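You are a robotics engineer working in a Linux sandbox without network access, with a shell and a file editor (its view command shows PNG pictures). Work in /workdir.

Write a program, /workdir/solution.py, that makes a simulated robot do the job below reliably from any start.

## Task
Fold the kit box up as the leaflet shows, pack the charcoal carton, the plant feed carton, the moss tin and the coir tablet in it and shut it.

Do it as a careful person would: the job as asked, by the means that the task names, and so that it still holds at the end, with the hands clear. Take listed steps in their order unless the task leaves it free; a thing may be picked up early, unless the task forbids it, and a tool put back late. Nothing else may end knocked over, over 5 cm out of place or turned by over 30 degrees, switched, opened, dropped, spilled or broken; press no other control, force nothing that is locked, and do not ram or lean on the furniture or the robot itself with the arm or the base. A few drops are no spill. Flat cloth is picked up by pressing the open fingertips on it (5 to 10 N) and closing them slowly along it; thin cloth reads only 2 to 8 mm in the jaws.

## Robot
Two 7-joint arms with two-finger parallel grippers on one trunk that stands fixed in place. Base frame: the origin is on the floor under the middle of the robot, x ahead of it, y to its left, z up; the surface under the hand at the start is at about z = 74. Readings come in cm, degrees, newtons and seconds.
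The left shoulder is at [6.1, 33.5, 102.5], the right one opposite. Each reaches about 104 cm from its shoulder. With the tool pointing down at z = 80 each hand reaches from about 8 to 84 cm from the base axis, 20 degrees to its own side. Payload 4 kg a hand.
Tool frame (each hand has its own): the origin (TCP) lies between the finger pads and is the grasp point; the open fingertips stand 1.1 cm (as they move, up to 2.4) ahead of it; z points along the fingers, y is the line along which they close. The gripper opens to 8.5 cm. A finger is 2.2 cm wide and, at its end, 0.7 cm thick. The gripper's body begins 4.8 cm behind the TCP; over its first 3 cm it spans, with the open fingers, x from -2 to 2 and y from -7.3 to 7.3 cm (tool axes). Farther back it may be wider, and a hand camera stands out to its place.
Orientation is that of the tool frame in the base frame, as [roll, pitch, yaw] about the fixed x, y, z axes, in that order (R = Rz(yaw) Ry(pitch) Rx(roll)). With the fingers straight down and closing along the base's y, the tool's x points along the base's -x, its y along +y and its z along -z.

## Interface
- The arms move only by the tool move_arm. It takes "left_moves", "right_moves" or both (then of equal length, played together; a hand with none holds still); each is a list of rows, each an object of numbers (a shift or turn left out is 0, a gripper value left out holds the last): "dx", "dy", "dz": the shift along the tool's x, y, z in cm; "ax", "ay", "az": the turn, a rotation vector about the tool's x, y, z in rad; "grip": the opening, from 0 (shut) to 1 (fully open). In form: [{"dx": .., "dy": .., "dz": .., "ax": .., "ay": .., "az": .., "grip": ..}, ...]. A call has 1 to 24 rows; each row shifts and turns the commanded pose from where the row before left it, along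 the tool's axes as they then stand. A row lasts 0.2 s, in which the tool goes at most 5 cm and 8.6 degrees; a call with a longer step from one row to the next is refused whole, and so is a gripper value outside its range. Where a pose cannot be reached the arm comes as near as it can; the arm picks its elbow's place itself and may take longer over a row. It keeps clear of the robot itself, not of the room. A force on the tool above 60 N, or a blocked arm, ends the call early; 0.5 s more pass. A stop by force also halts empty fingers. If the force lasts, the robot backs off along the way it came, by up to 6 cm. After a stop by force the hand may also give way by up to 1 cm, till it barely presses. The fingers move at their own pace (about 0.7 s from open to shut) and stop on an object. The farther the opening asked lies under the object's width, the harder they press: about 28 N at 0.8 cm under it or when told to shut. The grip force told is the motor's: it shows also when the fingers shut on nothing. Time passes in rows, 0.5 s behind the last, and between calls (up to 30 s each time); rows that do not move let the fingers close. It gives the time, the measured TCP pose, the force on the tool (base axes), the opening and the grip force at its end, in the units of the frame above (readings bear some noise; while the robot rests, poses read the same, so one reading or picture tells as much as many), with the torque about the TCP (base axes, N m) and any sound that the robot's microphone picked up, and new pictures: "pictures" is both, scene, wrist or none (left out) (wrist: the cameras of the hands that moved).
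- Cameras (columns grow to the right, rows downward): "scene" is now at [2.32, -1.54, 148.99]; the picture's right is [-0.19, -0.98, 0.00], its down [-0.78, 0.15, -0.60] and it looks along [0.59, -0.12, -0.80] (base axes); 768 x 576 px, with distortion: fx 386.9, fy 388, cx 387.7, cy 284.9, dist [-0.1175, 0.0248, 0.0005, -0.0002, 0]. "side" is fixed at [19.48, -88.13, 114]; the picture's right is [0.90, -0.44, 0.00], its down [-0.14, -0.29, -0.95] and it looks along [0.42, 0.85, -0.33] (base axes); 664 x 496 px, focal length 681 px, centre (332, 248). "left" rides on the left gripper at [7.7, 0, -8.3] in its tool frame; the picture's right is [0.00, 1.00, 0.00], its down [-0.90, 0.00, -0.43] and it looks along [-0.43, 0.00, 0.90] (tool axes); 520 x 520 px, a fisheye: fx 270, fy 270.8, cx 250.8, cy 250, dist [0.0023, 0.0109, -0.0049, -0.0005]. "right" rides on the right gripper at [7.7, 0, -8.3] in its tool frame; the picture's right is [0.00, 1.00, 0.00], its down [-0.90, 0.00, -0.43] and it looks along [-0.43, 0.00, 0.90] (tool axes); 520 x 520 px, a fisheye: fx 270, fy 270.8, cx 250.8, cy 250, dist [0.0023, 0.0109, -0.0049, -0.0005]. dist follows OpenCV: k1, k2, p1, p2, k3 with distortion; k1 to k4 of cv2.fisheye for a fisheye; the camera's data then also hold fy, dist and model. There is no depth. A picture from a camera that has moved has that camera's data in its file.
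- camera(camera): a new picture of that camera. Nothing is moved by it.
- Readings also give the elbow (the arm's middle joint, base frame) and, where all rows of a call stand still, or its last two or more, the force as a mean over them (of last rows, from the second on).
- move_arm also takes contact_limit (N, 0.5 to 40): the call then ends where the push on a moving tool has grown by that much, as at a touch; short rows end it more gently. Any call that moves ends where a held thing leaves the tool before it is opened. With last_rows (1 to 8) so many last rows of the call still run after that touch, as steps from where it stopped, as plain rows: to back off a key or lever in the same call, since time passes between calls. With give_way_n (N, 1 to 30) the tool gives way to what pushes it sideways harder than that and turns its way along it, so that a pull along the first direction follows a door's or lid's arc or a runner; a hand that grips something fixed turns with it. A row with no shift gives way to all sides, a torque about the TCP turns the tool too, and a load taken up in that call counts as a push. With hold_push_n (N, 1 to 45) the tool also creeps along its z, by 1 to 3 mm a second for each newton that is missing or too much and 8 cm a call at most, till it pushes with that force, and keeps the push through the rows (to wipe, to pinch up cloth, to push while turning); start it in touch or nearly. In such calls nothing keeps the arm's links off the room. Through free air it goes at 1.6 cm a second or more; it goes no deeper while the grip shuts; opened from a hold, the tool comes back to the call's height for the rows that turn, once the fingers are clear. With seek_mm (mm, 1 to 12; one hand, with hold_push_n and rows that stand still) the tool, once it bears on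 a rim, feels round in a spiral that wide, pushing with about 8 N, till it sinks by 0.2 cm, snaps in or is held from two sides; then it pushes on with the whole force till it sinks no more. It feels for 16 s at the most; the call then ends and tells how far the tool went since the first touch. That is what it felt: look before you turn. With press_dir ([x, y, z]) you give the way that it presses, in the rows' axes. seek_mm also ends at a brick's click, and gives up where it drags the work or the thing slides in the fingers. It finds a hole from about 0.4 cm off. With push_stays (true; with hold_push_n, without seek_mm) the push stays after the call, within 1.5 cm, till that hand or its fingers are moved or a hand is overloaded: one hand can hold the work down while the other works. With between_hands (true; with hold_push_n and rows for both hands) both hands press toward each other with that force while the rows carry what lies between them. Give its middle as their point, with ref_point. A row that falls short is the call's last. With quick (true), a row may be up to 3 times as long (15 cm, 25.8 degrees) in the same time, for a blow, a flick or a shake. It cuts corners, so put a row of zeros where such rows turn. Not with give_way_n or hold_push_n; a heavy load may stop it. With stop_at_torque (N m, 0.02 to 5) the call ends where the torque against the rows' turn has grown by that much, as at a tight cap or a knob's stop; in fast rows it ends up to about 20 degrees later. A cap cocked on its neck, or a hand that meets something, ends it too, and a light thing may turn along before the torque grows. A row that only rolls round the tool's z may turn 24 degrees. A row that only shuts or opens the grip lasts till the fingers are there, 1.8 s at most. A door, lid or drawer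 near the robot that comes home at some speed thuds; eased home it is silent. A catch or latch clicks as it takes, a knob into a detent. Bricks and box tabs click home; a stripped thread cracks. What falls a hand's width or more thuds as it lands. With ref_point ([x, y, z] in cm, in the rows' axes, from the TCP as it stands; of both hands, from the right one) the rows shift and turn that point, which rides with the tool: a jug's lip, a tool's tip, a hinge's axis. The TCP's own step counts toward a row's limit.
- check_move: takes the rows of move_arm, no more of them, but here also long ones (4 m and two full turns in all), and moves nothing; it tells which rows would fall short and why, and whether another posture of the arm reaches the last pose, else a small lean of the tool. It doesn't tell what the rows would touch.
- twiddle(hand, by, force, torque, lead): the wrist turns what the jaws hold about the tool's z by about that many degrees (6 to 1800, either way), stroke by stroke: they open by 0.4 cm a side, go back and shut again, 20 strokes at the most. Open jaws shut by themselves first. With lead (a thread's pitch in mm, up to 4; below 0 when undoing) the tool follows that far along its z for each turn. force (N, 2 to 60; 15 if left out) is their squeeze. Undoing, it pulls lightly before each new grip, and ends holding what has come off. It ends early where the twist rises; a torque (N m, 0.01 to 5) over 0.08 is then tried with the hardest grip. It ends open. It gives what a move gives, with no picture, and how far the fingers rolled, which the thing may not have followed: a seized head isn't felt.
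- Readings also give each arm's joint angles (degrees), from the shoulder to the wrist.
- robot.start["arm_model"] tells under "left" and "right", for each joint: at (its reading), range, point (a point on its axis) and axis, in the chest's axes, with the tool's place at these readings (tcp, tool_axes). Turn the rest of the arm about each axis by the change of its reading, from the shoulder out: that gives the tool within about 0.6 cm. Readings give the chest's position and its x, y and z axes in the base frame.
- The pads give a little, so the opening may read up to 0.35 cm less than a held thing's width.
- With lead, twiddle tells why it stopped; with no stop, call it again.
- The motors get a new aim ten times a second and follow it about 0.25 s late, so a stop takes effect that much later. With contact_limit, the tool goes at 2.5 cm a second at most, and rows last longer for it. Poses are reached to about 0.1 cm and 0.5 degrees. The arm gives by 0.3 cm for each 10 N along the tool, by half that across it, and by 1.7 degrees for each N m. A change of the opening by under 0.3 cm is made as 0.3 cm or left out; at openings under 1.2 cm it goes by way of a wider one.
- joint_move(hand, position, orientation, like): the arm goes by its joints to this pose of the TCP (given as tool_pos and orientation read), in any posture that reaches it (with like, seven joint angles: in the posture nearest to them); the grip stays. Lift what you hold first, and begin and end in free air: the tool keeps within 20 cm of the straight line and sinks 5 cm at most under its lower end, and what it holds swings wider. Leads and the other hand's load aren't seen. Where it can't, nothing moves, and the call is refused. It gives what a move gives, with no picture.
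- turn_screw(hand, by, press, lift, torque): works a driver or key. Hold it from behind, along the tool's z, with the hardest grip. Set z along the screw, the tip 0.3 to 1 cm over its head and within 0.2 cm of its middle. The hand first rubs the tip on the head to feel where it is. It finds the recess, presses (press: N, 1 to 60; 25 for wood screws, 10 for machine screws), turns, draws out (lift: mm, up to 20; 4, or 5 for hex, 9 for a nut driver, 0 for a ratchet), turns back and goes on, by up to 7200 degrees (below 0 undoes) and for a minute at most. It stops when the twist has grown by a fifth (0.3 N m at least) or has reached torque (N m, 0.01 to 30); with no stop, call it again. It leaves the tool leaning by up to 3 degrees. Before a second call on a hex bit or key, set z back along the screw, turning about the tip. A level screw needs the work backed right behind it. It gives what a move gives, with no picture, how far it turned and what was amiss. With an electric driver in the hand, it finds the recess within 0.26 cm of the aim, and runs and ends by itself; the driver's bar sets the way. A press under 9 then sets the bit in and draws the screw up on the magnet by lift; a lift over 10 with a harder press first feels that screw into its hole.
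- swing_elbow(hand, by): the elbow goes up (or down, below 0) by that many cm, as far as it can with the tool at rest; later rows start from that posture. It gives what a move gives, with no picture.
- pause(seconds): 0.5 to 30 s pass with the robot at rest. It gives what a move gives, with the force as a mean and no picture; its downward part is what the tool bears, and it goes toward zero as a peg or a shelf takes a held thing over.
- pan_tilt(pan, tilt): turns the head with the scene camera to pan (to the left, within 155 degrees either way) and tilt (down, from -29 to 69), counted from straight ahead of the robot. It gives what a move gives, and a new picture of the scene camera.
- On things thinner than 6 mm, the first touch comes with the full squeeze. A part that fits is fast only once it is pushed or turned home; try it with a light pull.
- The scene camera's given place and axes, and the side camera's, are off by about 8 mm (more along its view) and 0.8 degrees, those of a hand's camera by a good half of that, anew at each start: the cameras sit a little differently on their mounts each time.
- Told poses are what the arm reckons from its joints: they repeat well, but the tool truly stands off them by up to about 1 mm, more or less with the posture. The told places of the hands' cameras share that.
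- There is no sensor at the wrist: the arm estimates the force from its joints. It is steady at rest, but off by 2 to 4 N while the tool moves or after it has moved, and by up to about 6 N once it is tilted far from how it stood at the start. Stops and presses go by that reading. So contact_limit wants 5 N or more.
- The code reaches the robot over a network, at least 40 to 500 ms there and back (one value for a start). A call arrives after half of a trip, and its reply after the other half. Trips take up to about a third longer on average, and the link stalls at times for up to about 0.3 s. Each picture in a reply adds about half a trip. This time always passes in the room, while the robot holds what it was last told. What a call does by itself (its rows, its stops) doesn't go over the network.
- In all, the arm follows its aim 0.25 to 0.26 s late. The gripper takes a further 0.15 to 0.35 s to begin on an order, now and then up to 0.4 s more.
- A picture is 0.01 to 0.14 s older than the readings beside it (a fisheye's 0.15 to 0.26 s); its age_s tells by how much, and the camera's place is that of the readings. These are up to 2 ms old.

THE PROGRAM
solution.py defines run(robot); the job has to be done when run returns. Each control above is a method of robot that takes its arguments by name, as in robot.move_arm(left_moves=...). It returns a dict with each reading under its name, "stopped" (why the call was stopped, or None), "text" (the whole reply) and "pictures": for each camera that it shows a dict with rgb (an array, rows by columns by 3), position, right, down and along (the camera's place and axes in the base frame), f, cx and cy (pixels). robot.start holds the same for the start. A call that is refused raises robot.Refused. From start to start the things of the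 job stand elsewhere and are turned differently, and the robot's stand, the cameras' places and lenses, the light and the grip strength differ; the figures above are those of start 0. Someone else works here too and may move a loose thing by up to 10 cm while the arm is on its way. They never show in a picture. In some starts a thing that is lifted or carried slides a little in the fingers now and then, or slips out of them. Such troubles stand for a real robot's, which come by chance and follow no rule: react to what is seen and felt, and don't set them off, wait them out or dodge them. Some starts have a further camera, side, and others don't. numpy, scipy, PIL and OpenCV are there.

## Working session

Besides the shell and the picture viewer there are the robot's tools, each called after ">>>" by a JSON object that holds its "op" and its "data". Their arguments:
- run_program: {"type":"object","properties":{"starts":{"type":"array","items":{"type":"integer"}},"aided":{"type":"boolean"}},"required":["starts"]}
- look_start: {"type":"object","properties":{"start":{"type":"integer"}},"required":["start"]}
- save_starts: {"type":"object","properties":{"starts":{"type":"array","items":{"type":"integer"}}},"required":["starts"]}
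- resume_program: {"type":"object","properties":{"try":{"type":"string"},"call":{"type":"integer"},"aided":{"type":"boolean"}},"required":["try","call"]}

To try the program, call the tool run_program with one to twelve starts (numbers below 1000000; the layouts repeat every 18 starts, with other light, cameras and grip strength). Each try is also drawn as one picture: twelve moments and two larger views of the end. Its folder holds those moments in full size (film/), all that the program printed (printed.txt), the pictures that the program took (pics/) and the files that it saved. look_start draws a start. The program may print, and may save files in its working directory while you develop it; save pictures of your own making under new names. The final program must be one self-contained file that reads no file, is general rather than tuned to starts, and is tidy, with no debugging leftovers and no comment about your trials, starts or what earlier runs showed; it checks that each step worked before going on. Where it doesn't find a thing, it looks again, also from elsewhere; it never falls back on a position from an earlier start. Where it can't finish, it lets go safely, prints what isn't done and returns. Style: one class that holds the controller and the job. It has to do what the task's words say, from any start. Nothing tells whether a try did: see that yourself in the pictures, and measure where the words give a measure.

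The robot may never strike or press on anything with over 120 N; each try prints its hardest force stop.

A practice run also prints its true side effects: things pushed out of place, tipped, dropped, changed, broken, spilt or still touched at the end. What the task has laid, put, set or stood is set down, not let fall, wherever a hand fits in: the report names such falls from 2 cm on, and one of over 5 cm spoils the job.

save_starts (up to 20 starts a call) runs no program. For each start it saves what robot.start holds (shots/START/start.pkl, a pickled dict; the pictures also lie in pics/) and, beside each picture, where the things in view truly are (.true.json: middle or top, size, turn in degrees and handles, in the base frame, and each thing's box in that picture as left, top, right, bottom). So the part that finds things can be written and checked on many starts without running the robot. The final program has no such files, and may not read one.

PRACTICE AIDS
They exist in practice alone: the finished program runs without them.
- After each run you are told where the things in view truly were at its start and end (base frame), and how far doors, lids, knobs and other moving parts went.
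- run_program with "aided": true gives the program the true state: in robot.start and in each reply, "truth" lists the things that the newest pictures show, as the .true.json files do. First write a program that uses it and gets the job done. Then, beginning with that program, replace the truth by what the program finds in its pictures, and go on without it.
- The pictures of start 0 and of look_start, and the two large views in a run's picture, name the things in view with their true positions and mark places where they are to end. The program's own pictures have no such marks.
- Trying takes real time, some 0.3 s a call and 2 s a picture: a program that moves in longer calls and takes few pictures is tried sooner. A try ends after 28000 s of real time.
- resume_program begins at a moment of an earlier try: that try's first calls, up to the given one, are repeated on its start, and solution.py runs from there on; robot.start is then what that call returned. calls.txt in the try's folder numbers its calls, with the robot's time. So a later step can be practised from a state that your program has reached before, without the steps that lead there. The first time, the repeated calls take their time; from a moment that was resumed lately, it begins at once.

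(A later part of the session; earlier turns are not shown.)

View /workdir/runs/030_start35/film.png

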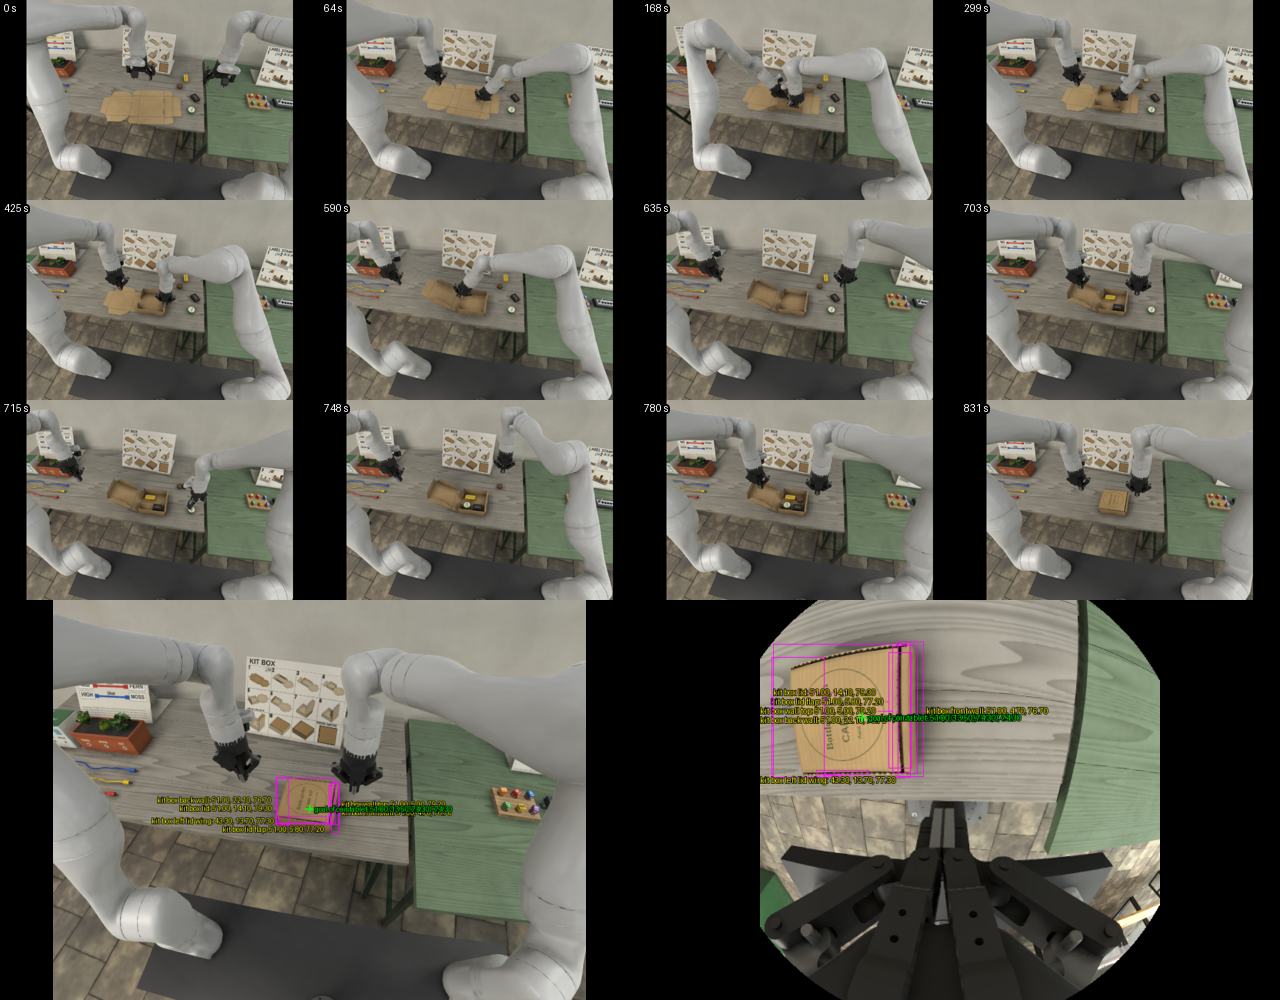

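```bash
cd /workdir
grep -E "=====|!!!!!|SEEN|PLAN|THING|STOP" runs/030_start35/log.txt | cut -c1-190 | sed -E 's/ [A-Z]+=-?[0-9]+//g' | head -120
```

```text
===== find the box call 0 t=0
      THING charcoal carton (59.9,-13.6,37) sure 0.99 true (59.8, -13.7, 75.0, 36.0, 0)
      THING plant feed carton (77.7,-6.0,7) sure 0.97 true (77.6, -6.2, 75.0, 6.0, 0)
      THING moss tin (49.5,-11.2,0) sure 0.80 true (49.4, -11.2, 75.0, 169.0, 0)
      THING coir tablet (69.2,-2.0,0) sure 0.94 true (69.0, -2.2, 74.9, 23.0, 0)
===== fold the near side call 4 t=9
      PLAN [49.1 15.2  8.2] -> [53.2 16.5  0. ] [] short [ 3.  -1.2] edge 36.25
      SEEN 0.98 (53.27,16.51,-0.2)  err [(-0.0), (0.0), (-0.2)] {} 0.0s
      PLAN [53.3 16.5 -0.2] -> [53.3 16.5 -0.2] [] short [-1.2 -1.2] edge 36.25
      SEEN 0.98 (53.30,16.52,-0.2)  err [(-0.0), (0.0), (-0.2)] {} 0.0s
#21 45s fold_side:962<run:1418 L[-10.25,4.19,0.16] w5.0 e2.85 j6=20 Fl[0,1,5] Fr[1,1,8] STOP stopped in row 3 (right hand): the force on the tool passed its limit at 60 N (the readings are f
!!!!! fold the near side RuntimeError('stopped in row 3 (right hand): the force on the tool passed its limit at 60 N (the readings are from after the stop); the commanded pose is now the mea
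      SEEN 0.99 (53.68,16.33,-1.6)  err [(-0.0), (0.0), (0.4)] {'NS': 0} 0.1s
      PLAN [53.7 16.3 -1.6] -> [53.7 16.3 -1.6] [] short [-1.6 -1.6] edge 36.25
      SEEN 0.98 (53.67,16.35,-1.6)  err [(-0.0), (0.0), (0.4)] {} 0.0s
      SEEN 0.98 (53.88,16.31,-2.5) err [(-0.0), (0.0), (0.5)] {'NS': 2} 0.1s
===== fold the far side call 48 t=103
      SEEN 0.89 (53.58,16.38,-1.4) err [(-0.0), (-0.0), (-0.4)] {'FS': 0} 0.1s
===== fold the near front ear call 63 t=141
      PLAN [53.6 16.4 -1.4] -> [53.6 16.4 -1.4] [] short [-1.8 -1.8] edge 36.25
      SEEN 0.93 (53.30,16.03,-1.7) err [(-0.1), (0.0), (0.3)] {} 0.0s
      SEEN 0.91 (53.36,16.04,-1.6) err [(0.1), (0.0), (0.4)] {'NFE': -2} 0.1s
===== fold the far front ear call 79 t=182
      SEEN 0.95 (53.36,16.05,-1.6) err [(0.1), (0.0), (0.4)] {'FFE': 0} 0.1s
===== fold the near back ear call 88 t=210
      PLAN [53.4 16.  -1.6] -> [53.2 17.   0. ] [] short [-2.2 -1.5] edge 36.25
      SEEN 0.81 (53.30,17.08,0.0) err [(0.0), (-0.0), (0.0)] {} 0.0s
      PLAN [53.3 17.1  0. ] -> [53.3 17.1  0. ] [] short [-1.4 -1.4] edge 36.25
      SEEN 0.83 (53.28,17.06,0.1) err [(-0.0), (-0.0), (0.1)] {} 0.0s
      SEEN 0.89 (53.32,17.10,0.1) err [(0.0), (0.0), (0.1)] {'NBE': -1} 0.1s
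===== fold the far back ear call 112 t=271
      SEEN 0.94 (53.34,17.10,0.1) err [(0.0), (0.0), (0.1)] {'FBE': 1} 0.1s
===== raise the front wall call 121 t=298
      PLAN [53.3 17.1  0.1] -> [53.3 17.1  0.1] [] short [-1.4 -1.4] edge 36.25
      SEEN 0.99 (53.07,16.75,-0.3) err [(0.1), (0.0), (-0.3)] {} 0.0s
#133 323s raise_front:1013<run:1418 Fl[6,-1,35] R[-3.94,-16.99,4.47] w5.0 e3.13 j6=49 Fr[0,-2,1] STOP stopped in row 5 (right hand): the held thing left the tool; the commanded pose is now t
      SEEN 0.90 (53.33,16.88,1.2) err [(0.1), (0.1), (0.2)] {'FW': 15} 0.1s
===== roll the inner wall call 143 t=349
#149 361s roll_inner_wall:1043<run:1418 Fl[5,0,35] R[-0.9,-7.5,2.74] w2.9 e0.44 j6=43 Fr[1,-1,2] STOP stopped in row 1 (right hand): the held thing left the tool; the commanded pose is now t
      SEEN 0.97 (53.15,16.80,0.9) err [(0.1), (0.0), (-0.1)] {'FW': 2} 0.1s
===== raise the back wall call 167 t=389
      PLAN [53.2 16.8  0.9] -> [50.8 14.5  0. ] [] short [ 2.1 -1.2] edge 36.25
      SEEN 0.96 (50.92,14.52,0.4) err [(0.0), (-0.1), (0.4)] {} 0.0s
      PLAN [50.9 14.5  0.4] -> [50.9 14.5  0.4] [] short [-1.1 -1.1] edge 36.25
      SEEN 0.97 (50.89,14.60,0.3) err [(-0.0), (-0.0), (0.3)] {} 0.0s
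      SEEN 0.97 (50.91,14.70,0.2) err [(0.0), (-0.0), (0.2)] {} 0.1s
===== fold the near wing call 198 t=466
      SEEN 0.94 (50.87,14.72,0.2) err [(-0.0), (0.0), (0.2)] {'NW': 3} 0.1s
===== fold the far wing call 210 t=498
      SEEN 0.93 (50.90,14.69,0.3) err [(0.0), (-0.0), (0.3)] {} 0.1s
===== crease the wings call 221 t=524
      SEEN 0.93 (50.89,14.59,0.2) err [(-0.0), (-0.0), (0.2)] {} 0.0s
      SEEN 0.94 (50.78,14.03,0.3) err [(0.1), (-0.1), (0.3)] {'BW': 0, 'NW': 2, 'FW': 1} 0.3s
===== fold the flap call 249 t=595
      SEEN 0.94 (50.77,14.06,0.3) err [(0.1), (-0.0), (0.3)] {'BW': 0} 0.1s
      SEEN 0.95 (50.97,13.91,1.0) err [(0.1), (0.0), (-0.0)] {'FLAP': -1} 0.1s
===== pack the charcoal carton call 263 t=625
      SEEN 0.94 (50.94,13.90,1.0) err [(0.0), (0.0), (-0.0)] {} 0.0s
      THING charcoal carton (59.9,-13.6,36) sure 0.95 true (59.8, -13.7, 75.0, 36.0, 0)
      THING charcoal carton (59.8,-13.6,36) sure 0.95 true (59.8, -13.7, 75.0, 36.0, 0)
      THING charcoal carton (59.9,-13.7,36) sure 0.85 true (59.8, -13.7, 75.0, 36.0, 0)
      THING charcoal carton (47.7,10.9,92) sure 0.83 true (47.7, 10.9, 75.3, 91.0, 0)
===== pack the plant feed carton call 284 t=662
      SEEN 0.94 (50.95,13.92,1.0) err [(0.1), (0.0), (-0.0)] {} 0.1s
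      THING plant feed carton (77.6,-6.0,6) sure 0.96 true (77.6, -6.2, 75.0, 6.0, 0)
      THING plant feed carton (77.6,-6.1,6) sure 0.96 true (77.6, -6.2, 75.0, 6.0, 0)
      THING plant feed carton (77.6,-6.1,6) sure 0.95 true (77.6, -6.2, 75.0, 6.0, 0)
      THING plant feed carton (55.0,17.5,92) sure 0.72 true (54.8, 17.2, 75.3, 91.0, 0)
===== pack the moss tin call 305 t=700
      SEEN 0.95 (51.09,13.91,1.1) err [(0.1), (0.0), (0.1)] {} 0.1s
      THING moss tin (49.5,-11.2,0) sure 0.77 true (49.4, -11.2, 75.0, 169.0, 0)
      THING moss tin (49.4,-11.2,0) sure 0.80 true (49.4, -11.2, 75.0, 169.0, 0)
      THING moss tin (49.3,-11.3,0) sure 0.87 true (49.4, -11.2, 75.0, 169.0, 0)
      THING moss tin (48.2,18.1,0) sure 0.58 true (48.2, 18.0, 75.3, -160.0, 0)
===== pack the coir tablet call 326 t=737
      SEEN 0.94 (51.07,13.91,1.0) err [(0.1), (0.0), (-0.0)] {} 0.0s
      THING coir tablet (69.0,-2.1,0) sure 0.94 true (69.0, -2.2, 74.9, 23.0, 0)
      THING coir tablet (69.1,-2.1,0) sure 0.94 true (69.0, -2.2, 74.9, 23.0, 0)
      THING coir tablet (69.0,-2.1,0) sure 0.91 true (69.0, -2.2, 74.9, 23.0, 0)
      THING coir tablet (54.4,10.4,0) sure 0.78 true (54.4, 10.3, 75.2, 54.0, 0)
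===== shut the box call 347 t=775
      PLAN [51.1 13.9  1. ] -> [51.1 13.9  1. ] [] short [-1.4 -1.4] edge 36.25
      SEEN 0.95 (51.05,13.86,1.0) err [(0.0), (-0.0), (-0.0)] {'BW': -1} 0.1s
#364 810s shut:1226<run:1418 Fl[0,2,4] R[-0.05,-9.39,9.79] w0.0 e5.06 j6=27 Fr[1,0,-1] STOP stopped in row 3 (left hand): the held thing left the tool; the commanded pose is now the measured
      SEEN 0.93 (50.98,13.42,0.2) err [(-0.0), (0.0), (0.2)] {'LID': -5} 0.1s
```

```bash
cd /workdir && cat > lg <<'EOF'
#!/bin/bash
# lg RUN_START 'section' [lines]
f=$(ls -d /workdir/runs/$1* | head -1)/log.txt
sed -n "/===== $2/,\$p" $f | sed -E 's/<run:[0-9]+//; s/ \| stops so far.*//; s/; the commanded pose is now the measured one//; s/\(the readings are from after the stop\)//; s/^(#[0-9]+ [0-9]+s) ([a-z_]+):([0-9]+)(<[a-z_]+:[0-9]+)?/\1 \2/' | cut -c1-${4:-200} | head -${3:-40}
EOF
chmod +x lg; ./lg 030_start63 'raise the front' 62; echo; ./lg 030_start18 'roll the' 30
```

```text
===== raise the front wall call 96 t=253
      PLAN [47.7 15.8 -0.1] -> [47.7 15.8 -0.1] [] short [-5.5 -5.5] edge 31.25
#97 254s withdraw Fl[0,0,0] R[-0.52,-3.85,4.8] w0.0 e2.56 j6=28 Fr[-1,2,-1]
      true (47.40,15.40,0.0) FBE=83 FFE=84 FS=82 NBE=84 NFE=83 NS=83
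#98 256s withdraw L[-6.07,16.12,19.58] w0.0 e0.14 j6=58 Fl[-1,1,0] R[-6.0,-14.02,19.65] w0.0 e0.07 j6=68 Fr[-1,1,0]
      true (47.40,15.40,0.0) FBE=83 FFE=84 NBE=84 NFE=83
#99 258s pin L[0.02,-0.53,7.32] w0.0 e0.05 j6=36 Fl[-1,1,-2] Fr[-1,0,0]
      true (47.40,15.40,0.0) FBE=83 FFE=84 FS=82 NBE=84 NFE=83 NS=83
#100 262s pin L[0.08,-0.57,0.86] w0.0 e0.10 j6=26 Fl[-1,1,1] Fr[-1,0,0]
      true (47.40,15.40,0.0) FBE=83 FFE=84 FS=82 NBE=84 NFE=83 NS=83
#101 263s lean_on L[-0.03,-0.43,0.27] w0.0 e0.62 j6=24 Fl[3,-1,36] Fr[-1,1,0]
      true (47.40,15.40,0.0) FBE=83 FFE=84 FS=82 NBE=84 NFE=83 NS=83
#102 264s withdraw Fl[3,-1,36] R[-6.05,-14.08,19.54] w0.0 e0.10 j6=68 Fr[-1,1,0]
      true (47.40,15.40,0.0) FBE=83 FFE=84 FS=82 NBE=84 NFE=83 NS=83
#103 265s look Fl[3,-1,36] R[-6.04,-14.08,19.55] w0.0 e0.01 j6=68 Fr[-1,1,0]
      true (47.40,15.40,0.0) FBE=83 FFE=84 FS=82 NBE=84 NFE=83 NS=83
      SEEN 0.97 (47.49,15.42,-0.4) FBE=85 FFE=84 FS=85 NBE=84 NFE=84 NS=85 err [(0.1), (0.0), (-0.4)] {} 0.0s
#104 269s raise_front Fl[3,-1,36] R[-6.3,-17.94,1.23] w5.0 e0.11 j6=30 Fr[-2,1,0]
      true (47.40,15.40,0.0) FBE=83 FFE=84 FS=82 NBE=84 NFE=83 NS=83
#105 270s raise_front Fl[3,-1,35] R[-6.08,-18.12,0.26] w5.1 e0.20 j6=28 Fr[-2,1,4]
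      true (47.40,15.40,0.0) FBE=83 FFE=84 FS=82 NBE=84 NFE=83 NS=83
#106 272s raise_front Fl[3,-1,35] R[-5.08,-18.03,0.24] w5.2 e0.98 j6=30 Fr[-9,1,4]
      true (47.40,15.40,0.0) FBE=83 FFE=84 FS=82 NBE=84 NFE=83 NS=83
#107 275s raise_front Fl[4,-1,35] R[-4.89,-17.57,3.22] w5.2 e1.23 j6=40 Fr[-9,0,-2]
      true (47.50,15.50,0.0) FBE=83 FFE=84 FS=82 FW=17 NBE=84 NFE=83 NS=83 WT=3
#108 278s raise_front Fl[4,0,35] R[-4.74,-16.0,6.1] w5.2 e1.38 j6=51 Fr[-9,-3,0]
      true (47.50,15.50,0.0) FBE=83 FFE=84 FS=82 FW=32 IW=5 NBE=84 NFE=83 NS=83 WT=6
#109 280s raise_front Fl[4,0,35] R[-4.86,-17.63,3.2] w5.0 e4.17 j6=39 Fr[-2,1,0] STOP stopped in row 10 (right hand): the held thing left the tool[[-16.2,48.5,-24.3,113.0,-34.2,23.5,31.5],[55.4,41.5,1
      true (47.50,15.50,0.0) FBE=83 FFE=84 FS=82 FW=16 IW=2 NBE=84 NFE=83 NS=83 WT=2
#110 282s raise_front Fl[4,0,34] R[-8.98,-17.41,3.44] w5.0 e0.08 j6=37 Fr[0,2,-1]
      true (47.50,15.50,0.0) FBE=83 FFE=84 FS=82 FW=13 NBE=84 NFE=83 NS=83
#111 283s raise_front Fl[4,0,35] R[-8.97,-17.32,9.48] w5.0 e0.10 j6=46 Fr[-1,0,-2]
      true (47.50,15.50,0.0) FBE=83 FFE=84 FS=82 FW=13 NBE=84 NFE=83 NS=83
#112 287s raise_front Fl[4,0,35] R[-1.02,-18.83,4.41] w5.0 e0.08 j6=16 Fr[0,2,-1]
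      true (47.50,15.50,0.0) FBE=83 FFE=84 FS=82 FW=13 NBE=84 NFE=83 NS=83
#113 289s raise_front Fl[4,0,35] R[-0.93,-16.78,2.03] w5.0 e0.07 j6=12 Fr[-1,1,0]
      true (47.50,15.50,0.0) FBE=83 FFE=84 FS=82 FW=13 NBE=84 NFE=83 NS=83
#114 292s raise_front Fl[4,0,35] R[-0.97,-6.66,10.48] w5.0 e0.10 j6=22 Fr[-1,0,0]
      true (47.50,15.50,0.0) FBE=83 FFE=88 FS=82 FW=85 IW=6 NBE=84 NFE=89 NS=82 WT=7
#115 294s raise_front Fl[4,0,35] Fr[-2,0,0]
      true (47.50,15.50,0.0) FBE=83 FFE=89 FS=82 FW=85 IW=6 NBE=84 NFE=89 NS=82 WT=6
#116 297s raise_front Fl[3,1,34] R[-0.99,-20.72,6.8] w5.0 e0.06 j6=17 Fr[-1,2,-1]
      true (47.50,15.50,0.0) FBE=83 FFE=84 FS=82 FW=44 NBE=84 NFE=83 NS=82
#117 300s withdraw Fl[4,0,35] R[-5.93,-13.93,19.59] w0.0 e0.11 j6=70 Fr[0,1,0]
      true (47.50,15.50,0.0) FBE=83 FFE=84 FS=82 FW=44 NBE=84 NFE=83 NS=82
#118 300s look Fl[3,0,35] R[-5.91,-13.98,19.51] w0.0 e0.10 j6=70 Fr[0,1,0]
      true (47.50,15.50,0.0) FBE=83 FFE=84 FS=82 FW=44 NBE=84 NFE=83 NS=82
      SEEN 0.98 (47.55,15.49,0.5) FBE=85 FFE=84 FS=85 FW=46 NBE=84 NFE=84 NS=85 err [(0.0), (-0.0), (0.5)] {'FW': 1} 0.1s
===== roll the inner wall call 118 t=300
#119 303s roll_inner_wall Fl[4,0,35] R[-0.98,-21.67,4.05] w5.6 e0.07 j6=17 Fr[-1,2,0]
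      true (47.50,15.50,0.0) FBE=83 FFE=84 FS=82 FW=44 NBE=84 NFE=83 NS=82
#120 307s roll_inner_wall Fl[3,0,35] R[-0.93,-6.85,4.42] w5.8 e0.44 j6=8 Fr[-2,-2,9]
      true (47.50,15.50,0.0) FBE=83 FFE=106 FS=82 FW=92 IW=17 NBE=84 NFE=107 NS=82 WT=56
#121 308s roll_inner_wall Fl[4,0,35] R[-0.92,-6.73,4.24] w5.4 e0.72 j6=13 Fr[-3,-1,12]
      true (47.50,15.50,0.0) FBE=83 FFE=104 FS=82 FW=92 IW=42 NBE=84 NFE=106 NS=82 WT=46
#122 310s roll_inner_wall Fl[4,0,35] R[-0.9,-6.69,4.38] w4.8 e1.32 j6=20 Fr[-6,-1,20]
      true (47.50,15.50,0.0) FBE=83 FFE=103 FS=82 FW=92 IW=55 NBE=84 NFE=105 NS=83 WT=40
#123 311s roll_inner_wall Fl[4,0,35] R[-0.89,-6.78,4.35] w4.4 e1.67 j6=27 Fr[-6,-2,26]
      true (47.50,15.50,0.0) FBE=83 FFE=100 FS=83 FW=92 IW=73 NBE=84 NFE=102 NS=83 WT=30
#124 312s roll_inner_wall Fl[3,0,35] R[-0.98,-7.42,2.39] w2.9 e0.15 j6=35 Fr[-2,2,2] STOP stopped in row 1 (right hand): the held thing left the tool[[-16.2,48.5,-24.3,113.1,-34.1,23.6,31.5],[27.6,48.
      true (47.50,15.50,0.0) FBE=83 FFE=89 FS=86 FW=88 IW=93 NBE=84 NFE=89 NS=86 WT=52
#125 313s roll_inner_wall Fl[3,0,35] R[-0.99,-7.44,2.37] w2.8 e0.12 j6=34 Fr[0,3,1]

===== roll the inner wall call 116 t=315
#117 318s roll_inner_wall Fl[7,-2,33] R[-1.03,-21.63,4.08] w5.5 e0.05 j6=48 Fr[0,1,-2]
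      true (54.70,6.90,4.0) FBE=84 FFE=83 FS=82 FW=45 NBE=85 NFE=85 NS=84
#118 322s roll_inner_wall Fl[7,-2,32] R[-0.96,-6.96,4.29] w5.8 e0.33 j6=36 Fr[-2,-3,5]
      true (54.70,6.90,4.0) FBE=84 FFE=102 FS=82 FW=92 IW=22 NBE=85 NFE=106 NS=83 WT=54
#119 324s roll_inner_wall Fl[8,-2,32] R[-0.94,-6.86,4.05] w5.3 e0.54 j6=36 Fr[-2,-2,10]
      true (54.70,6.90,4.0) FBE=84 FFE=102 FS=83 FW=92 IW=43 NBE=85 NFE=104 NS=83 WT=49
#120 326s roll_inner_wall Fl[7,-2,33] R[-0.92,-6.7,4.02] w4.8 e0.98 j6=37 Fr[-4,0,15]
      true (54.70,6.90,4.0) FBE=84 FFE=99 FS=83 FW=91 IW=64 NBE=85 NFE=101 NS=84 WT=39
#121 327s roll_inner_wall Fl[7,-2,33] R[-0.99,-6.99,2.81] w3.7 e0.27 j6=39 Fr[1,0,1] STOP stopped in row 1 (right hand): the held thing left the tool[[18.9,50.2,13.2,99.1,-66.4,44.8,42.1],[18.7,48.8,-
      true (54.70,6.90,4.0) FBE=84 FFE=93 FS=86 FW=90 IW=73 NBE=85 NFE=93 NS=86 WT=54
#122 329s roll_inner_wall Fl[7,-2,33] R[-1.0,-7.2,2.73] w3.5 e0.10 j6=40 Fr[-1,0,3]
      true (54.70,6.90,4.0) FBE=84 FFE=89 FS=86 FW=87 IW=82 NBE=85 NFE=89 NS=86 WT=51
#123 330s roll_inner_wall Fl[7,-2,32] R[-1.06,-7.51,2.36] w2.7 e0.08 j6=44 Fr[0,0,2] STOP stopped in row 1 (right hand): the held thing left the tool[[18.9,50.2,13.2,99.1,-66.4,44.8,42.1],[26.8,48.8,1
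      true (54.70,6.90,4.0) FBE=84 FFE=89 FS=86 FW=88 IW=97 NBE=85 NFE=89 NS=86 WT=51
#124 331s roll_inner_wall Fl[7,-2,31] R[-1.05,-7.36,2.42] w3.0 e0.19 j6=43 Fr[-1,2,3]
      true (54.70,6.90,4.0) FBE=84 FFE=89 FS=86 FW=88 IW=96 NBE=85 NFE=89 NS=86 WT=48
#125 333s roll_inner_wall Fl[7,-1,33] R[-1.04,-7.75,2.23] w2.1 e0.23 j6=48 Fr[1,1,-1] STOP stopped in row 1 (right hand): the held thing left the tool[[18.9,50.2,13.2,99.1,-66.4,44.8,42.1],[34.2,49.7,
      true (54.70,6.90,4.0) FBE=84 FFE=90 FS=86 FW=89 IW=110 NBE=85 NFE=90 NS=86 WT=48
#126 334s roll_inner_wall Fl[7,-2,33] R[-1.04,-8.1,2.15] w1.2 e0.20 j6=48 Fr[-3,-2,2]
      true (54.70,6.90,4.0) FBE=84 FFE=90 FS=87 FW=90 IW=122 NBE=85 NFE=90 NS=87 WT=50
#127 336s roll_inner_wall Fl[7,-1,33] R[-1.01,-7.45,2.32] w3.0 e0.04 j6=54 Fr[1,2,2]
      true (54.70,6.90,4.0) FBE=84 FFE=89 FS=88 FW=88 IW=103 NBE=85 NFE=89 NS=88 WT=44
#128 337s roll_inner_wall Fl[7,-2,33] R[-0.99,-7.43,0.55] w3.0 e0.08 j6=52 Fr[2,3,0]
      true (54.70,6.90,4.0) FBE=84 FFE=90 FS=88 FW=89 IW=109 NBE=85 NFE=90 NS=88 WT=45
#129 339s roll_inner_wall Fl[6,-2,33] R[-1.02,-7.71,0.4] w2.2 e0.10 j6=52 Fr[-1,0,-1]
      true (54.70,6.90,4.0) FBE=84 FFE=90 FS=88 FW=90 IW=119 NBE=85 NFE=90 NS=88 WT=44
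#130 341s roll_inner_wall Fl[7,-1,33] R[-0.94,-7.9,0.63] w2.6 e0.13 j6=51 Fr[1,2,0] STOP stopped in row 5 (right hand): the held thing left the tool[[18.9,50.2,13.2,99.1,-66.4,44.8,42.1],[39.6,53.1,12
      true (54.60,6.90,4.0) FBE=84 FFE=90 FS=88 FW=90 IW=118 NBE=85 NFE=90 NS=88 WT=45
#131 342s roll_inner_wall Fl[7,-1,33] R[-0.96,-7.95,0.43] w1.7 e0.09 j6=51 Fr[2,3,-1]
```

```bash
cd /workdir && ./lg 030_start35 'roll the' 28; echo; ./lg 030_start35 'fold the near side' 32 | tail -16;  ./lg 030_start28 'roll the' 28
```

```text
===== roll the inner wall call 143 t=349
#144 351s roll_inner_wall Fl[5,0,35] R[-0.95,-21.62,4.07] w5.5 e0.06 j6=25 Fr[-1,-1,0]
      true (53.20,16.80,1.0) FBE=84 FFE=84 FS=84 FW=30 IW=10 NBE=85 NFE=86 NS=86 WT=18
#145 355s roll_inner_wall Fl[5,0,35] R[-0.93,-6.8,4.1] w5.5 e0.16 j6=19 Fr[1,-2,4]
      true (53.20,16.80,1.0) FBE=84 FFE=96 FS=84 FW=91 IW=22 NBE=85 NFE=94 NS=86 WT=58
#146 357s roll_inner_wall Fl[5,0,35] R[-0.91,-6.79,3.6] w5.0 e0.18 j6=23 Fr[0,-2,5]
      true (53.20,16.80,1.0) FBE=84 FFE=97 FS=87 FW=91 IW=22 NBE=85 NFE=95 NS=87 WT=73
#147 358s roll_inner_wall Fl[5,0,36] R[-0.92,-6.92,3.2] w4.3 e0.21 j6=29 Fr[0,-2,3]
      true (53.20,16.80,1.0) FBE=84 FFE=92 FS=89 FW=89 IW=23 NBE=85 NFE=92 NS=89 WT=87
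#148 359s roll_inner_wall Fl[5,0,36] R[-0.92,-7.16,2.75] w3.6 e0.14 j6=35 Fr[-1,-2,4]
      true (53.20,16.80,1.0) FBE=84 FFE=90 FS=90 FW=88 IW=28 NBE=85 NFE=90 NS=90 WT=97
#149 361s roll_inner_wall Fl[5,0,35] R[-0.9,-7.5,2.74] w2.9 e0.44 j6=43 Fr[1,-1,2] STOP stopped in row 1 (right hand): the held thing left the tool[[-12.8,50.3,-17.9,102.1,-32.8,32.8,29.6],[28.6,53.0,
      true (53.20,16.80,1.0) FBE=84 FFE=90 FS=90 FW=88 IW=40 NBE=85 NFE=90 NS=90 WT=97
#150 362s roll_inner_wall Fl[5,0,36] R[-0.9,-7.6,2.7] w2.6 e0.43 j6=44 Fr[-2,-4,9]
      true (53.20,16.80,1.0) FBE=84 FFE=90 FS=90 FW=88 IW=45 NBE=85 NFE=90 NS=90 WT=97
#151 363s roll_inner_wall Fl[5,0,35] R[-0.96,-7.93,2.42] w1.9 e0.35 j6=51 Fr[0,-4,8]
      true (53.20,16.80,1.0) FBE=84 FFE=90 FS=90 FW=89 IW=63 NBE=85 NFE=90 NS=90 WT=96
#152 364s roll_inner_wall Fl[5,0,36] R[-1.04,-7.47,2.3] w3.0 e0.06 j6=61 Fr[0,0,5]
      true (53.10,16.80,1.0) FBE=84 FFE=90 FS=90 FW=88 IW=49 NBE=85 NFE=90 NS=90 WT=95
#153 366s roll_inner_wall Fl[5,0,36] R[-1.04,-7.49,0.56] w3.0 e0.06 j6=59 Fr[0,1,3]
      true (53.10,16.80,1.0) FBE=84 FFE=90 FS=90 FW=89 IW=60 NBE=85 NFE=90 NS=90 WT=97
#154 367s roll_inner_wall Fl[5,0,36] R[-1.05,-7.64,0.42] w2.5 e0.12 j6=58 Fr[-3,1,2]
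      true (53.10,16.80,1.0) FBE=84 FFE=90 FS=90 FW=89 IW=71 NBE=85 NFE=90 NS=90 WT=91
#155 370s roll_inner_wall Fl[5,0,36] R[-1.03,-7.97,0.52] w1.8 e0.04 j6=58 Fr[-4,-3,2]
      true (53.10,16.80,1.0) FBE=84 FFE=90 FS=90 FW=89 IW=94 NBE=85 NFE=90 NS=90 WT=76
#156 371s roll_inner_wall Fl[5,0,36] R[-0.99,-8.4,0.42] w1.0 e0.13 j6=58 Fr[-3,-4,3] | heard: click,click
      true (53.10,16.80,1.0) FBE=84 FFE=90 FS=90 FW=90 IW=100 NBE=85 NFE=90 NS=90 WT=80
#157 373s roll_inner_wall Fl[4,0,36] R[-0.99,-8.4,0.42] w0.9 e0.12 j6=58 Fr[0,-5,2]

#11 27s withdraw L[-5.97,16.01,19.62] w0.0 e0.06 j6=61 Fl[0,2,2] R[-5.98,-13.99,19.59] w0.0 e0.02 j6=72 Fr[1,-2,0]
      true (53.30,16.50,0.0) 
#12 29s pin Fl[0,1,2] R[0.07,-4.06,7.32] w0.0 e0.09 j6=35 Fr[0,-3,2]
      true (53.30,16.50,0.0) 
#13 32s pin Fl[0,1,2] R[-0.11,-3.99,0.8] w0.0 e0.12 j6=27 Fr[0,-1,2]
      true (53.30,16.50,0.0) 
#14 34s lean_on Fl[0,1,2] R[-0.18,-4.03,0.29] w0.0 e0.64 j6=24 Fr[-1,-2,33]
      true (53.30,16.50,0.0) 
#15 35s withdraw L[-6.07,16.0,19.57] w0.0 e0.07 j6=61 Fl[0,2,2] Fr[0,-2,34]
      true (53.30,16.50,0.0) 
#16 36s look L[-6.06,16.0,19.58] w0.0 e0.01 j6=61 Fl[0,2,2] Fr[0,-2,34]
      true (53.30,16.50,0.0) 
      SEEN 0.98 (53.30,16.52,-0.2)  err [(-0.0), (0.0), (-0.2)] {} 0.0s
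#17 40s fold_side L[-11.85,4.01,1.2] w5.0 e0.04 j6=17 Fl[0,2,2] Fr[0,-2,36]
      true (53.30,16.50,0.0) 
#18 41s fold_side L[-11.54,4.07,0.25] w5.0 e0.28 j6=16 Fl[-2,1,9] Fr[0,-2,36]
===== roll the inner wall call 182 t=420
#183 422s roll_inner_wall Fl[4,-1,34] R[-1.07,-21.55,4.05] w5.5 e0.07 j6=42 Fr[1,1,0]
      true (58.90,10.00,2.0) FBE=85 FFE=84 FS=85 FW=43 NBE=86 NFE=84 NS=85
#184 426s roll_inner_wall Fl[4,0,34] R[-0.92,-6.84,4.18] w5.6 e0.25 j6=31 Fr[-1,-2,6]
      true (58.90,10.00,2.0) FBE=85 FFE=97 FS=85 FW=91 IW=13 NBE=86 NFE=97 NS=85 WT=66
#185 428s roll_inner_wall Fl[3,0,34] R[-0.89,-6.85,3.87] w5.0 e0.42 j6=34 Fr[-2,-3,7]
      true (58.90,10.00,2.0) FBE=85 FFE=98 FS=86 FW=91 IW=21 NBE=86 NFE=98 NS=86 WT=71
#186 429s roll_inner_wall Fl[3,0,34] R[-0.85,-6.87,3.24] w4.3 e0.30 j6=37 Fr[0,0,4]
      true (58.90,10.00,2.0) FBE=85 FFE=95 FS=87 FW=91 IW=37 NBE=86 NFE=95 NS=87 WT=73
#187 430s roll_inner_wall Fl[3,0,34] R[-0.84,-7.22,2.74] w3.4 e0.20 j6=42 Fr[1,0,4]
      true (58.90,10.00,2.0) FBE=85 FFE=89 FS=89 FW=88 IW=37 NBE=86 NFE=89 NS=89 WT=92
#188 431s roll_inner_wall Fl[4,0,34] R[-0.88,-7.58,2.44] w2.5 e0.19 j6=48 Fr[0,0,4]
      true (58.90,10.00,2.0) FBE=85 FFE=90 FS=90 FW=88 IW=50 NBE=86 NFE=90 NS=90 WT=97
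#189 433s roll_inner_wall Fl[3,0,35] R[-0.88,-7.67,2.36] w2.8 e0.36 j6=54 Fr[1,1,4]
      true (58.90,10.00,2.0) FBE=85 FFE=90 FS=90 FW=88 IW=51 NBE=86 NFE=90 NS=90 WT=96
#190 434s roll_inner_wall Fl[3,0,34] R[-0.96,-7.5,2.28] w3.1 e0.05 j6=62 Fr[-1,1,3]
      true (58.90,10.00,2.0) FBE=85 FFE=90 FS=90 FW=88 IW=50 NBE=86 NFE=90 NS=90 WT=95
#191 435s roll_inner_wall Fl[3,0,34] R[-0.84,-7.56,0.66] w3.1 e0.17 j6=60 Fr[2,-1,3]
      true (58.90,10.00,2.0) FBE=85 FFE=90 FS=90 FW=89 IW=60 NBE=86 NFE=90 NS=90 WT=97
#192 437s roll_inner_wall Fl[3,0,35] R[-0.92,-7.6,0.5] w2.5 e0.12 j6=60 Fr[-1,2,2]
      true (58.90,10.00,2.0) FBE=85 FFE=90 FS=90 FW=89 IW=71 NBE=86 NFE=90 NS=90 WT=91
#193 439s roll_inner_wall Fl[3,0,34] R[-0.91,-7.95,0.57] w1.8 e0.11 j6=59 Fr[-1,2,5]
      true (58.90,10.00,2.0) FBE=85 FFE=90 FS=90 FW=89 IW=94 NBE=86 NFE=90 NS=90 WT=76
#194 441s roll_inner_wall Fl[4,0,34] R[-0.93,-8.35,0.56] w1.0 e0.09 j6=59 Fr[0,1,3]
      true (58.90,10.00,2.0) FBE=85 FFE=90 FS=90 FW=90 IW=107 NBE=86 NFE=90 NS=90 WT=73
#195 447s roll_inner_wall Fl[3,0,35] R[-0.93,-8.35,0.54] w1.0 e0.08 j6=59 Fr[0,1,3]
      true (58.90,10.00,2.0) FBE=85 FFE=90 FS=90 FW=90 IW=106 NBE=86 NFE=90 NS=90 WT=74
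#196 448s roll_inner_wall Fl[3,0,35] R[-0.9,-8.29,0.51] w3.0 e0.11 j6=59 Fr[0,1,0]
```

```bash
cd /workdir && for s in 63 35 18 28; do echo == $s; grep -A1 -E " bend:|fold_side:.*(<run)" runs/030_start$s/log.txt | grep -A1 "bend" | head -44 | grep -v "^--" | paste - - | sed -E 's/<run:[0-9]+//; s/bend:[0-9]+<[a-z_]+:[0-9]+//; s/ \| stops so far[^\t]*//; s/ +true//' | cut -c1-170 | head -14; done
```

```text
== 63
#18 42s  L[-2.49,3.9,2.72] w5.2 e0.48 j6=25 Fl[-6,1,11] Fr[0,3,36]	 (48.30,14.90,-1.0) NBE=-5 NFE=-5 NS=138
#19 44s  L[-2.14,3.91,2.3] w5.3 e0.67 j6=26 Fl[-6,1,16] Fr[0,3,36]	 (48.30,14.90,-1.0) NBE=-26 NFE=-26 NS=146
#20 50s  Fl[-5,0,13] Fr[0,3,36]	 (48.30,14.90,-1.0) NBE=-40 NFE=-40 NS=150
#21 53s  L[-8.14,4.01,3.12] w5.0 e0.03 j6=20 Fl[-2,0,1] Fr[0,2,36]	 (48.30,14.90,-1.0) NBE=-18 NFE=-18 NS=88
#32 78s  L[2.73,3.9,2.67] w5.2 e0.51 j6=48 Fl[2,1,7] Fr[-3,1,36]	 (47.90,14.90,0.0) FS=135 NBE=-18 NFE=-18 NS=88
#33 80s  L[2.61,3.89,2.36] w5.2 e0.96 j6=46 Fl[3,1,12] Fr[-3,1,36]	 (47.90,14.90,0.0) FBE=-9 FFE=-9 FS=140 NBE=-18 NFE=-18 NS=88
#34 80s  L[2.6,3.87,2.18] w5.3 e1.10 j6=46 Fl[5,1,14] Fr[-3,1,36]	 (47.90,14.90,0.0) FBE=-17 FFE=-17 FS=143 NBE=-18 NFE=-18 NS=88
#35 87s  Fl[4,1,13] Fr[-3,1,36]	 (47.90,14.90,1.0) FBE=-27 FFE=-27 FS=146 NBE=-18 NFE=-18 NS=88
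#36 90s  L[8.03,3.96,3.05] w5.0 e0.12 j6=56 Fl[-1,1,1] Fr[-3,0,37]	 (47.90,14.90,1.0) FBE=-11 FFE=-11 FS=86 NBE=-18 NFE=-18 NS=88
== 35
#42 87s  L[-2.48,3.84,2.87] w5.1 e0.66 j6=31 Fl[-6,2,12] Fr[0,0,35]	 (53.90,16.30,-3.0) NBE=-6 NFE=-6 NS=138
#43 88s  L[-2.15,3.84,2.5] w5.2 e0.97 j6=32 Fl[-6,0,18] Fr[0,0,35]	 (53.90,16.30,-3.0) NBE=-23 NFE=-23 NS=146
#44 89s  L[-2.02,3.85,2.29] w5.2 e0.92 j6=32 Fl[-6,2,18] Fr[0,0,35]	 (53.90,16.30,-3.0) NBE=-36 NFE=-36 NS=149
#45 96s  Fl[-3,1,10] Fr[0,0,35]	 (53.90,16.30,-3.0) NBE=-63 NFE=-64 NS=156
#46 98s  L[-8.14,3.95,3.17] w5.0 e0.08 j6=25 Fl[-1,0,1] Fr[0,0,36]	 (53.90,16.30,-3.0) NBE=-33 NFE=-33 NS=92
#57 124s  L[2.73,3.94,2.83] w5.1 e0.66 j6=55 Fl[3,1,10] Fr[-2,-1,38]	 (53.60,16.30,-1.0) FS=135 NBE=-33 NFE=-33 NS=92
#58 125s  L[2.76,3.91,2.49] w5.2 e1.15 j6=54 Fl[5,1,15] Fr[-2,-1,38]	 (53.60,16.30,-1.0) FBE=-10 FFE=-10 FS=140 NBE=-33 NFE=-33 NS=92
#59 126s  L[2.66,3.93,2.21] w5.2 e1.43 j6=53 Fl[8,2,18] Fr[-2,-1,38]	 (53.60,16.30,-1.0) FBE=-21 FFE=-21 FS=145 NBE=-33 NFE=-33 NS=92
#60 132s  Fl[6,1,16] Fr[-2,-1,38]	 (53.60,16.30,-1.0) FBE=-37 FFE=-37 FS=149 NBE=-33 NFE=-33 NS=92
#61 135s  L[8.18,3.99,3.2] w5.0 e0.10 j6=65 Fl[-1,0,2] Fr[-2,-1,38]	 (53.60,16.30,-1.0) FBE=-16 FFE=-16 FS=87 NBE=-33 NFE=-33 NS=92
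#234 552s  L[-5.33,25.03,1.61] w0.0 e0.09 j6=30 Fl[-3,0,4] Fr[-1,1,30]	 (50.90,15.80,0.0) tilt29 BW=29 FBE=84 FS=90 FW=56 IW=88 NBE=85 NS=90 NW=153
#235 559s  Fl[-3,0,4] Fr[-1,1,30]	 (50.90,15.80,0.0) tilt29 BW=29 FBE=84 FS=90 FW=56 IW=88 NBE=85 NS=90 NW=154
#236 561s  L[-9.61,25.01,3.27] w0.0 e0.06 j6=28 Fl[-1,0,2] Fr[-1,1,30]	 (50.90,15.80,0.0) tilt29 BW=29 FBE=84 FS=90 FW=56 IW=88 NBE=85 NS=90 NW=91
#241 572s  L[5.34,24.95,1.8] w0.0 e0.28 j6=42 Fl[2,0,5] Fr[-1,0,30]	 (50.90,15.80,0.0) tilt29 BW=29 FBE=84 FS=90 FW=151 IW=88 NBE=85 NS=90 NW=91
== 18
#24 57s  L[-2.44,3.83,2.83] w5.2 e0.60 j6=50 Fl[-3,0,11] Fr[3,1,33]	 (55.70,7.10,1.0) NBE=-5 NFE=-5 NS=138
#25 59s  L[-2.09,3.85,2.39] w5.3 e0.84 j6=50 Fl[-5,1,16] Fr[4,2,33]	 (55.70,7.10,1.0) NBE=-26 NFE=-26 NS=146
#26 66s  Fl[-4,0,12] Fr[4,1,33]	 (55.70,7.10,1.0) NBE=-42 NFE=-42 NS=150
#27 69s  L[-8.07,4.0,3.11] w5.0 e0.06 j6=44 Fl[2,0,1] Fr[3,1,33]	 (55.70,7.10,1.0) NBE=-19 NFE=-19 NS=88
#38 96s  L[2.79,3.99,2.71] w5.1 e0.57 j6=70 Fl[4,1,6] Fr[-1,-1,36]	 (55.30,7.10,2.0) FS=135 NBE=-19 NFE=-19 NS=88
#39 97s  L[2.63,3.98,2.46] w5.2 e1.05 j6=68 Fl[5,1,13] Fr[-1,-1,36]	 (55.30,7.10,2.0) FBE=-9 FFE=-9 FS=140 NBE=-19 NFE=-19 NS=88
#40 99s  L[2.6,3.98,2.16] w5.3 e1.22 j6=68 Fl[7,2,14] Fr[-1,-1,36]	 (55.30,7.10,2.0) FBE=-21 FFE=-21 FS=144 NBE=-19 NFE=-19 NS=88
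#41 106s  Fl[6,2,14] Fr[-1,-1,36]	 (55.30,7.10,2.0) FBE=-28 FFE=-28 FS=147 NBE=-19 NFE=-19 NS=88
#42 109s  L[8.21,3.99,3.12] w5.0 e0.08 j6=78 Fl[1,0,0] Fr[-1,-1,36]	 (55.30,7.10,2.0) FBE=-12 FFE=-12 FS=87 NBE=-19 NFE=-19 NS=88
== 28
#24 49s  L[-2.37,3.86,2.91] w5.1 e0.71 j6=42 Fl[-5,0,11] Fr[2,3,33]	 (62.50,21.90,-4.0) NBE=-5 NFE=-5 NS=138
#25 50s  L[-2.06,3.87,2.57] w5.2 e1.05 j6=42 Fl[-8,1,17] Fr[2,3,33]	 (62.50,21.90,-4.0) NBE=-20 NFE=-20 NS=144
#26 51s  L[-1.93,3.86,2.38] w5.1 e1.05 j6=42 Fl[-8,1,16] Fr[2,3,33]	 (62.50,21.90,-4.0) NBE=-29 NFE=-29 NS=148
#27 57s  Fl[-5,1,10] Fr[2,3,33]	 (62.50,21.90,-4.0) NBE=-57 NFE=-57 NS=154
#28 60s  L[-8.13,3.9,3.16] w5.0 e0.12 j6=34 Fl[0,1,1] Fr[2,3,33]	 (62.50,21.90,-4.0) NBE=-28 NFE=-28 NS=90
#39 85s  L[2.54,3.97,2.16] w5.0 e0.11 j6=66 Fl[0,0,1] Fr[-3,0,36]	 (61.90,21.90,-2.0) FS=10 NBE=-28 NFE=-28 NS=90
#40 91s  Fl[0,0,1] Fr[-3,0,36]	 (61.90,21.90,-2.0) FS=10 NBE=-28 NFE=-28 NS=90
#41 94s  L[8.11,4.0,3.03] w5.0 e0.08 j6=78 Fl[-1,0,0] Fr[-3,0,36]	 (61.90,21.90,-2.0) FS=10 NBE=-28 NFE=-28 NS=90
#58 132s  L[2.89,3.92,2.86] w5.1 e0.75 j6=64 Fl[4,0,9] Fr[-1,1,34]	 (61.30,20.60,-2.0) FBE=-4 FFE=-4 FS=137 NBE=-28 NFE=-28 NS=90
#59 133s  L[2.64,3.93,2.57] w5.1 e1.17 j6=62 Fl[3,0,14] Fr[-1,1,34]	 (61.30,20.60,-2.0) FBE=-15 FFE=-15 FS=142 NBE=-28 NFE=-28 NS=90
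#60 134s  L[2.62,3.92,2.31] w5.2 e1.53 j6=61 Fl[5,1,17] Fr[-1,1,34]	 (61.30,20.60,-2.0) FBE=-26 FFE=-26 FS=146 NBE=-28 NFE=-28 NS=90
#61 134s  L[2.51,3.93,2.14] w5.2 e1.59 j6=60 Fl[5,1,18] Fr[-1,1,33]	 (61.30,20.60,-2.0) FBE=-36 FFE=-36 FS=149 NBE=-28 NFE=-28 NS=90
#62 141s  Fl[3,0,13] Fr[-1,1,34]	 (61.30,20.60,-2.0) FBE=-72 FFE=-73 FS=159 NBE=-28 NFE=-28 NS=90
#63 144s  L[8.12,4.0,3.14] w5.0 e0.04 j6=75 Fl[-2,0,0] Fr[-1,1,34]	 (61.30,20.60,-2.0) FBE=-39 FFE=-39 FS=93 NBE=-28 NFE=-28 NS=90
```

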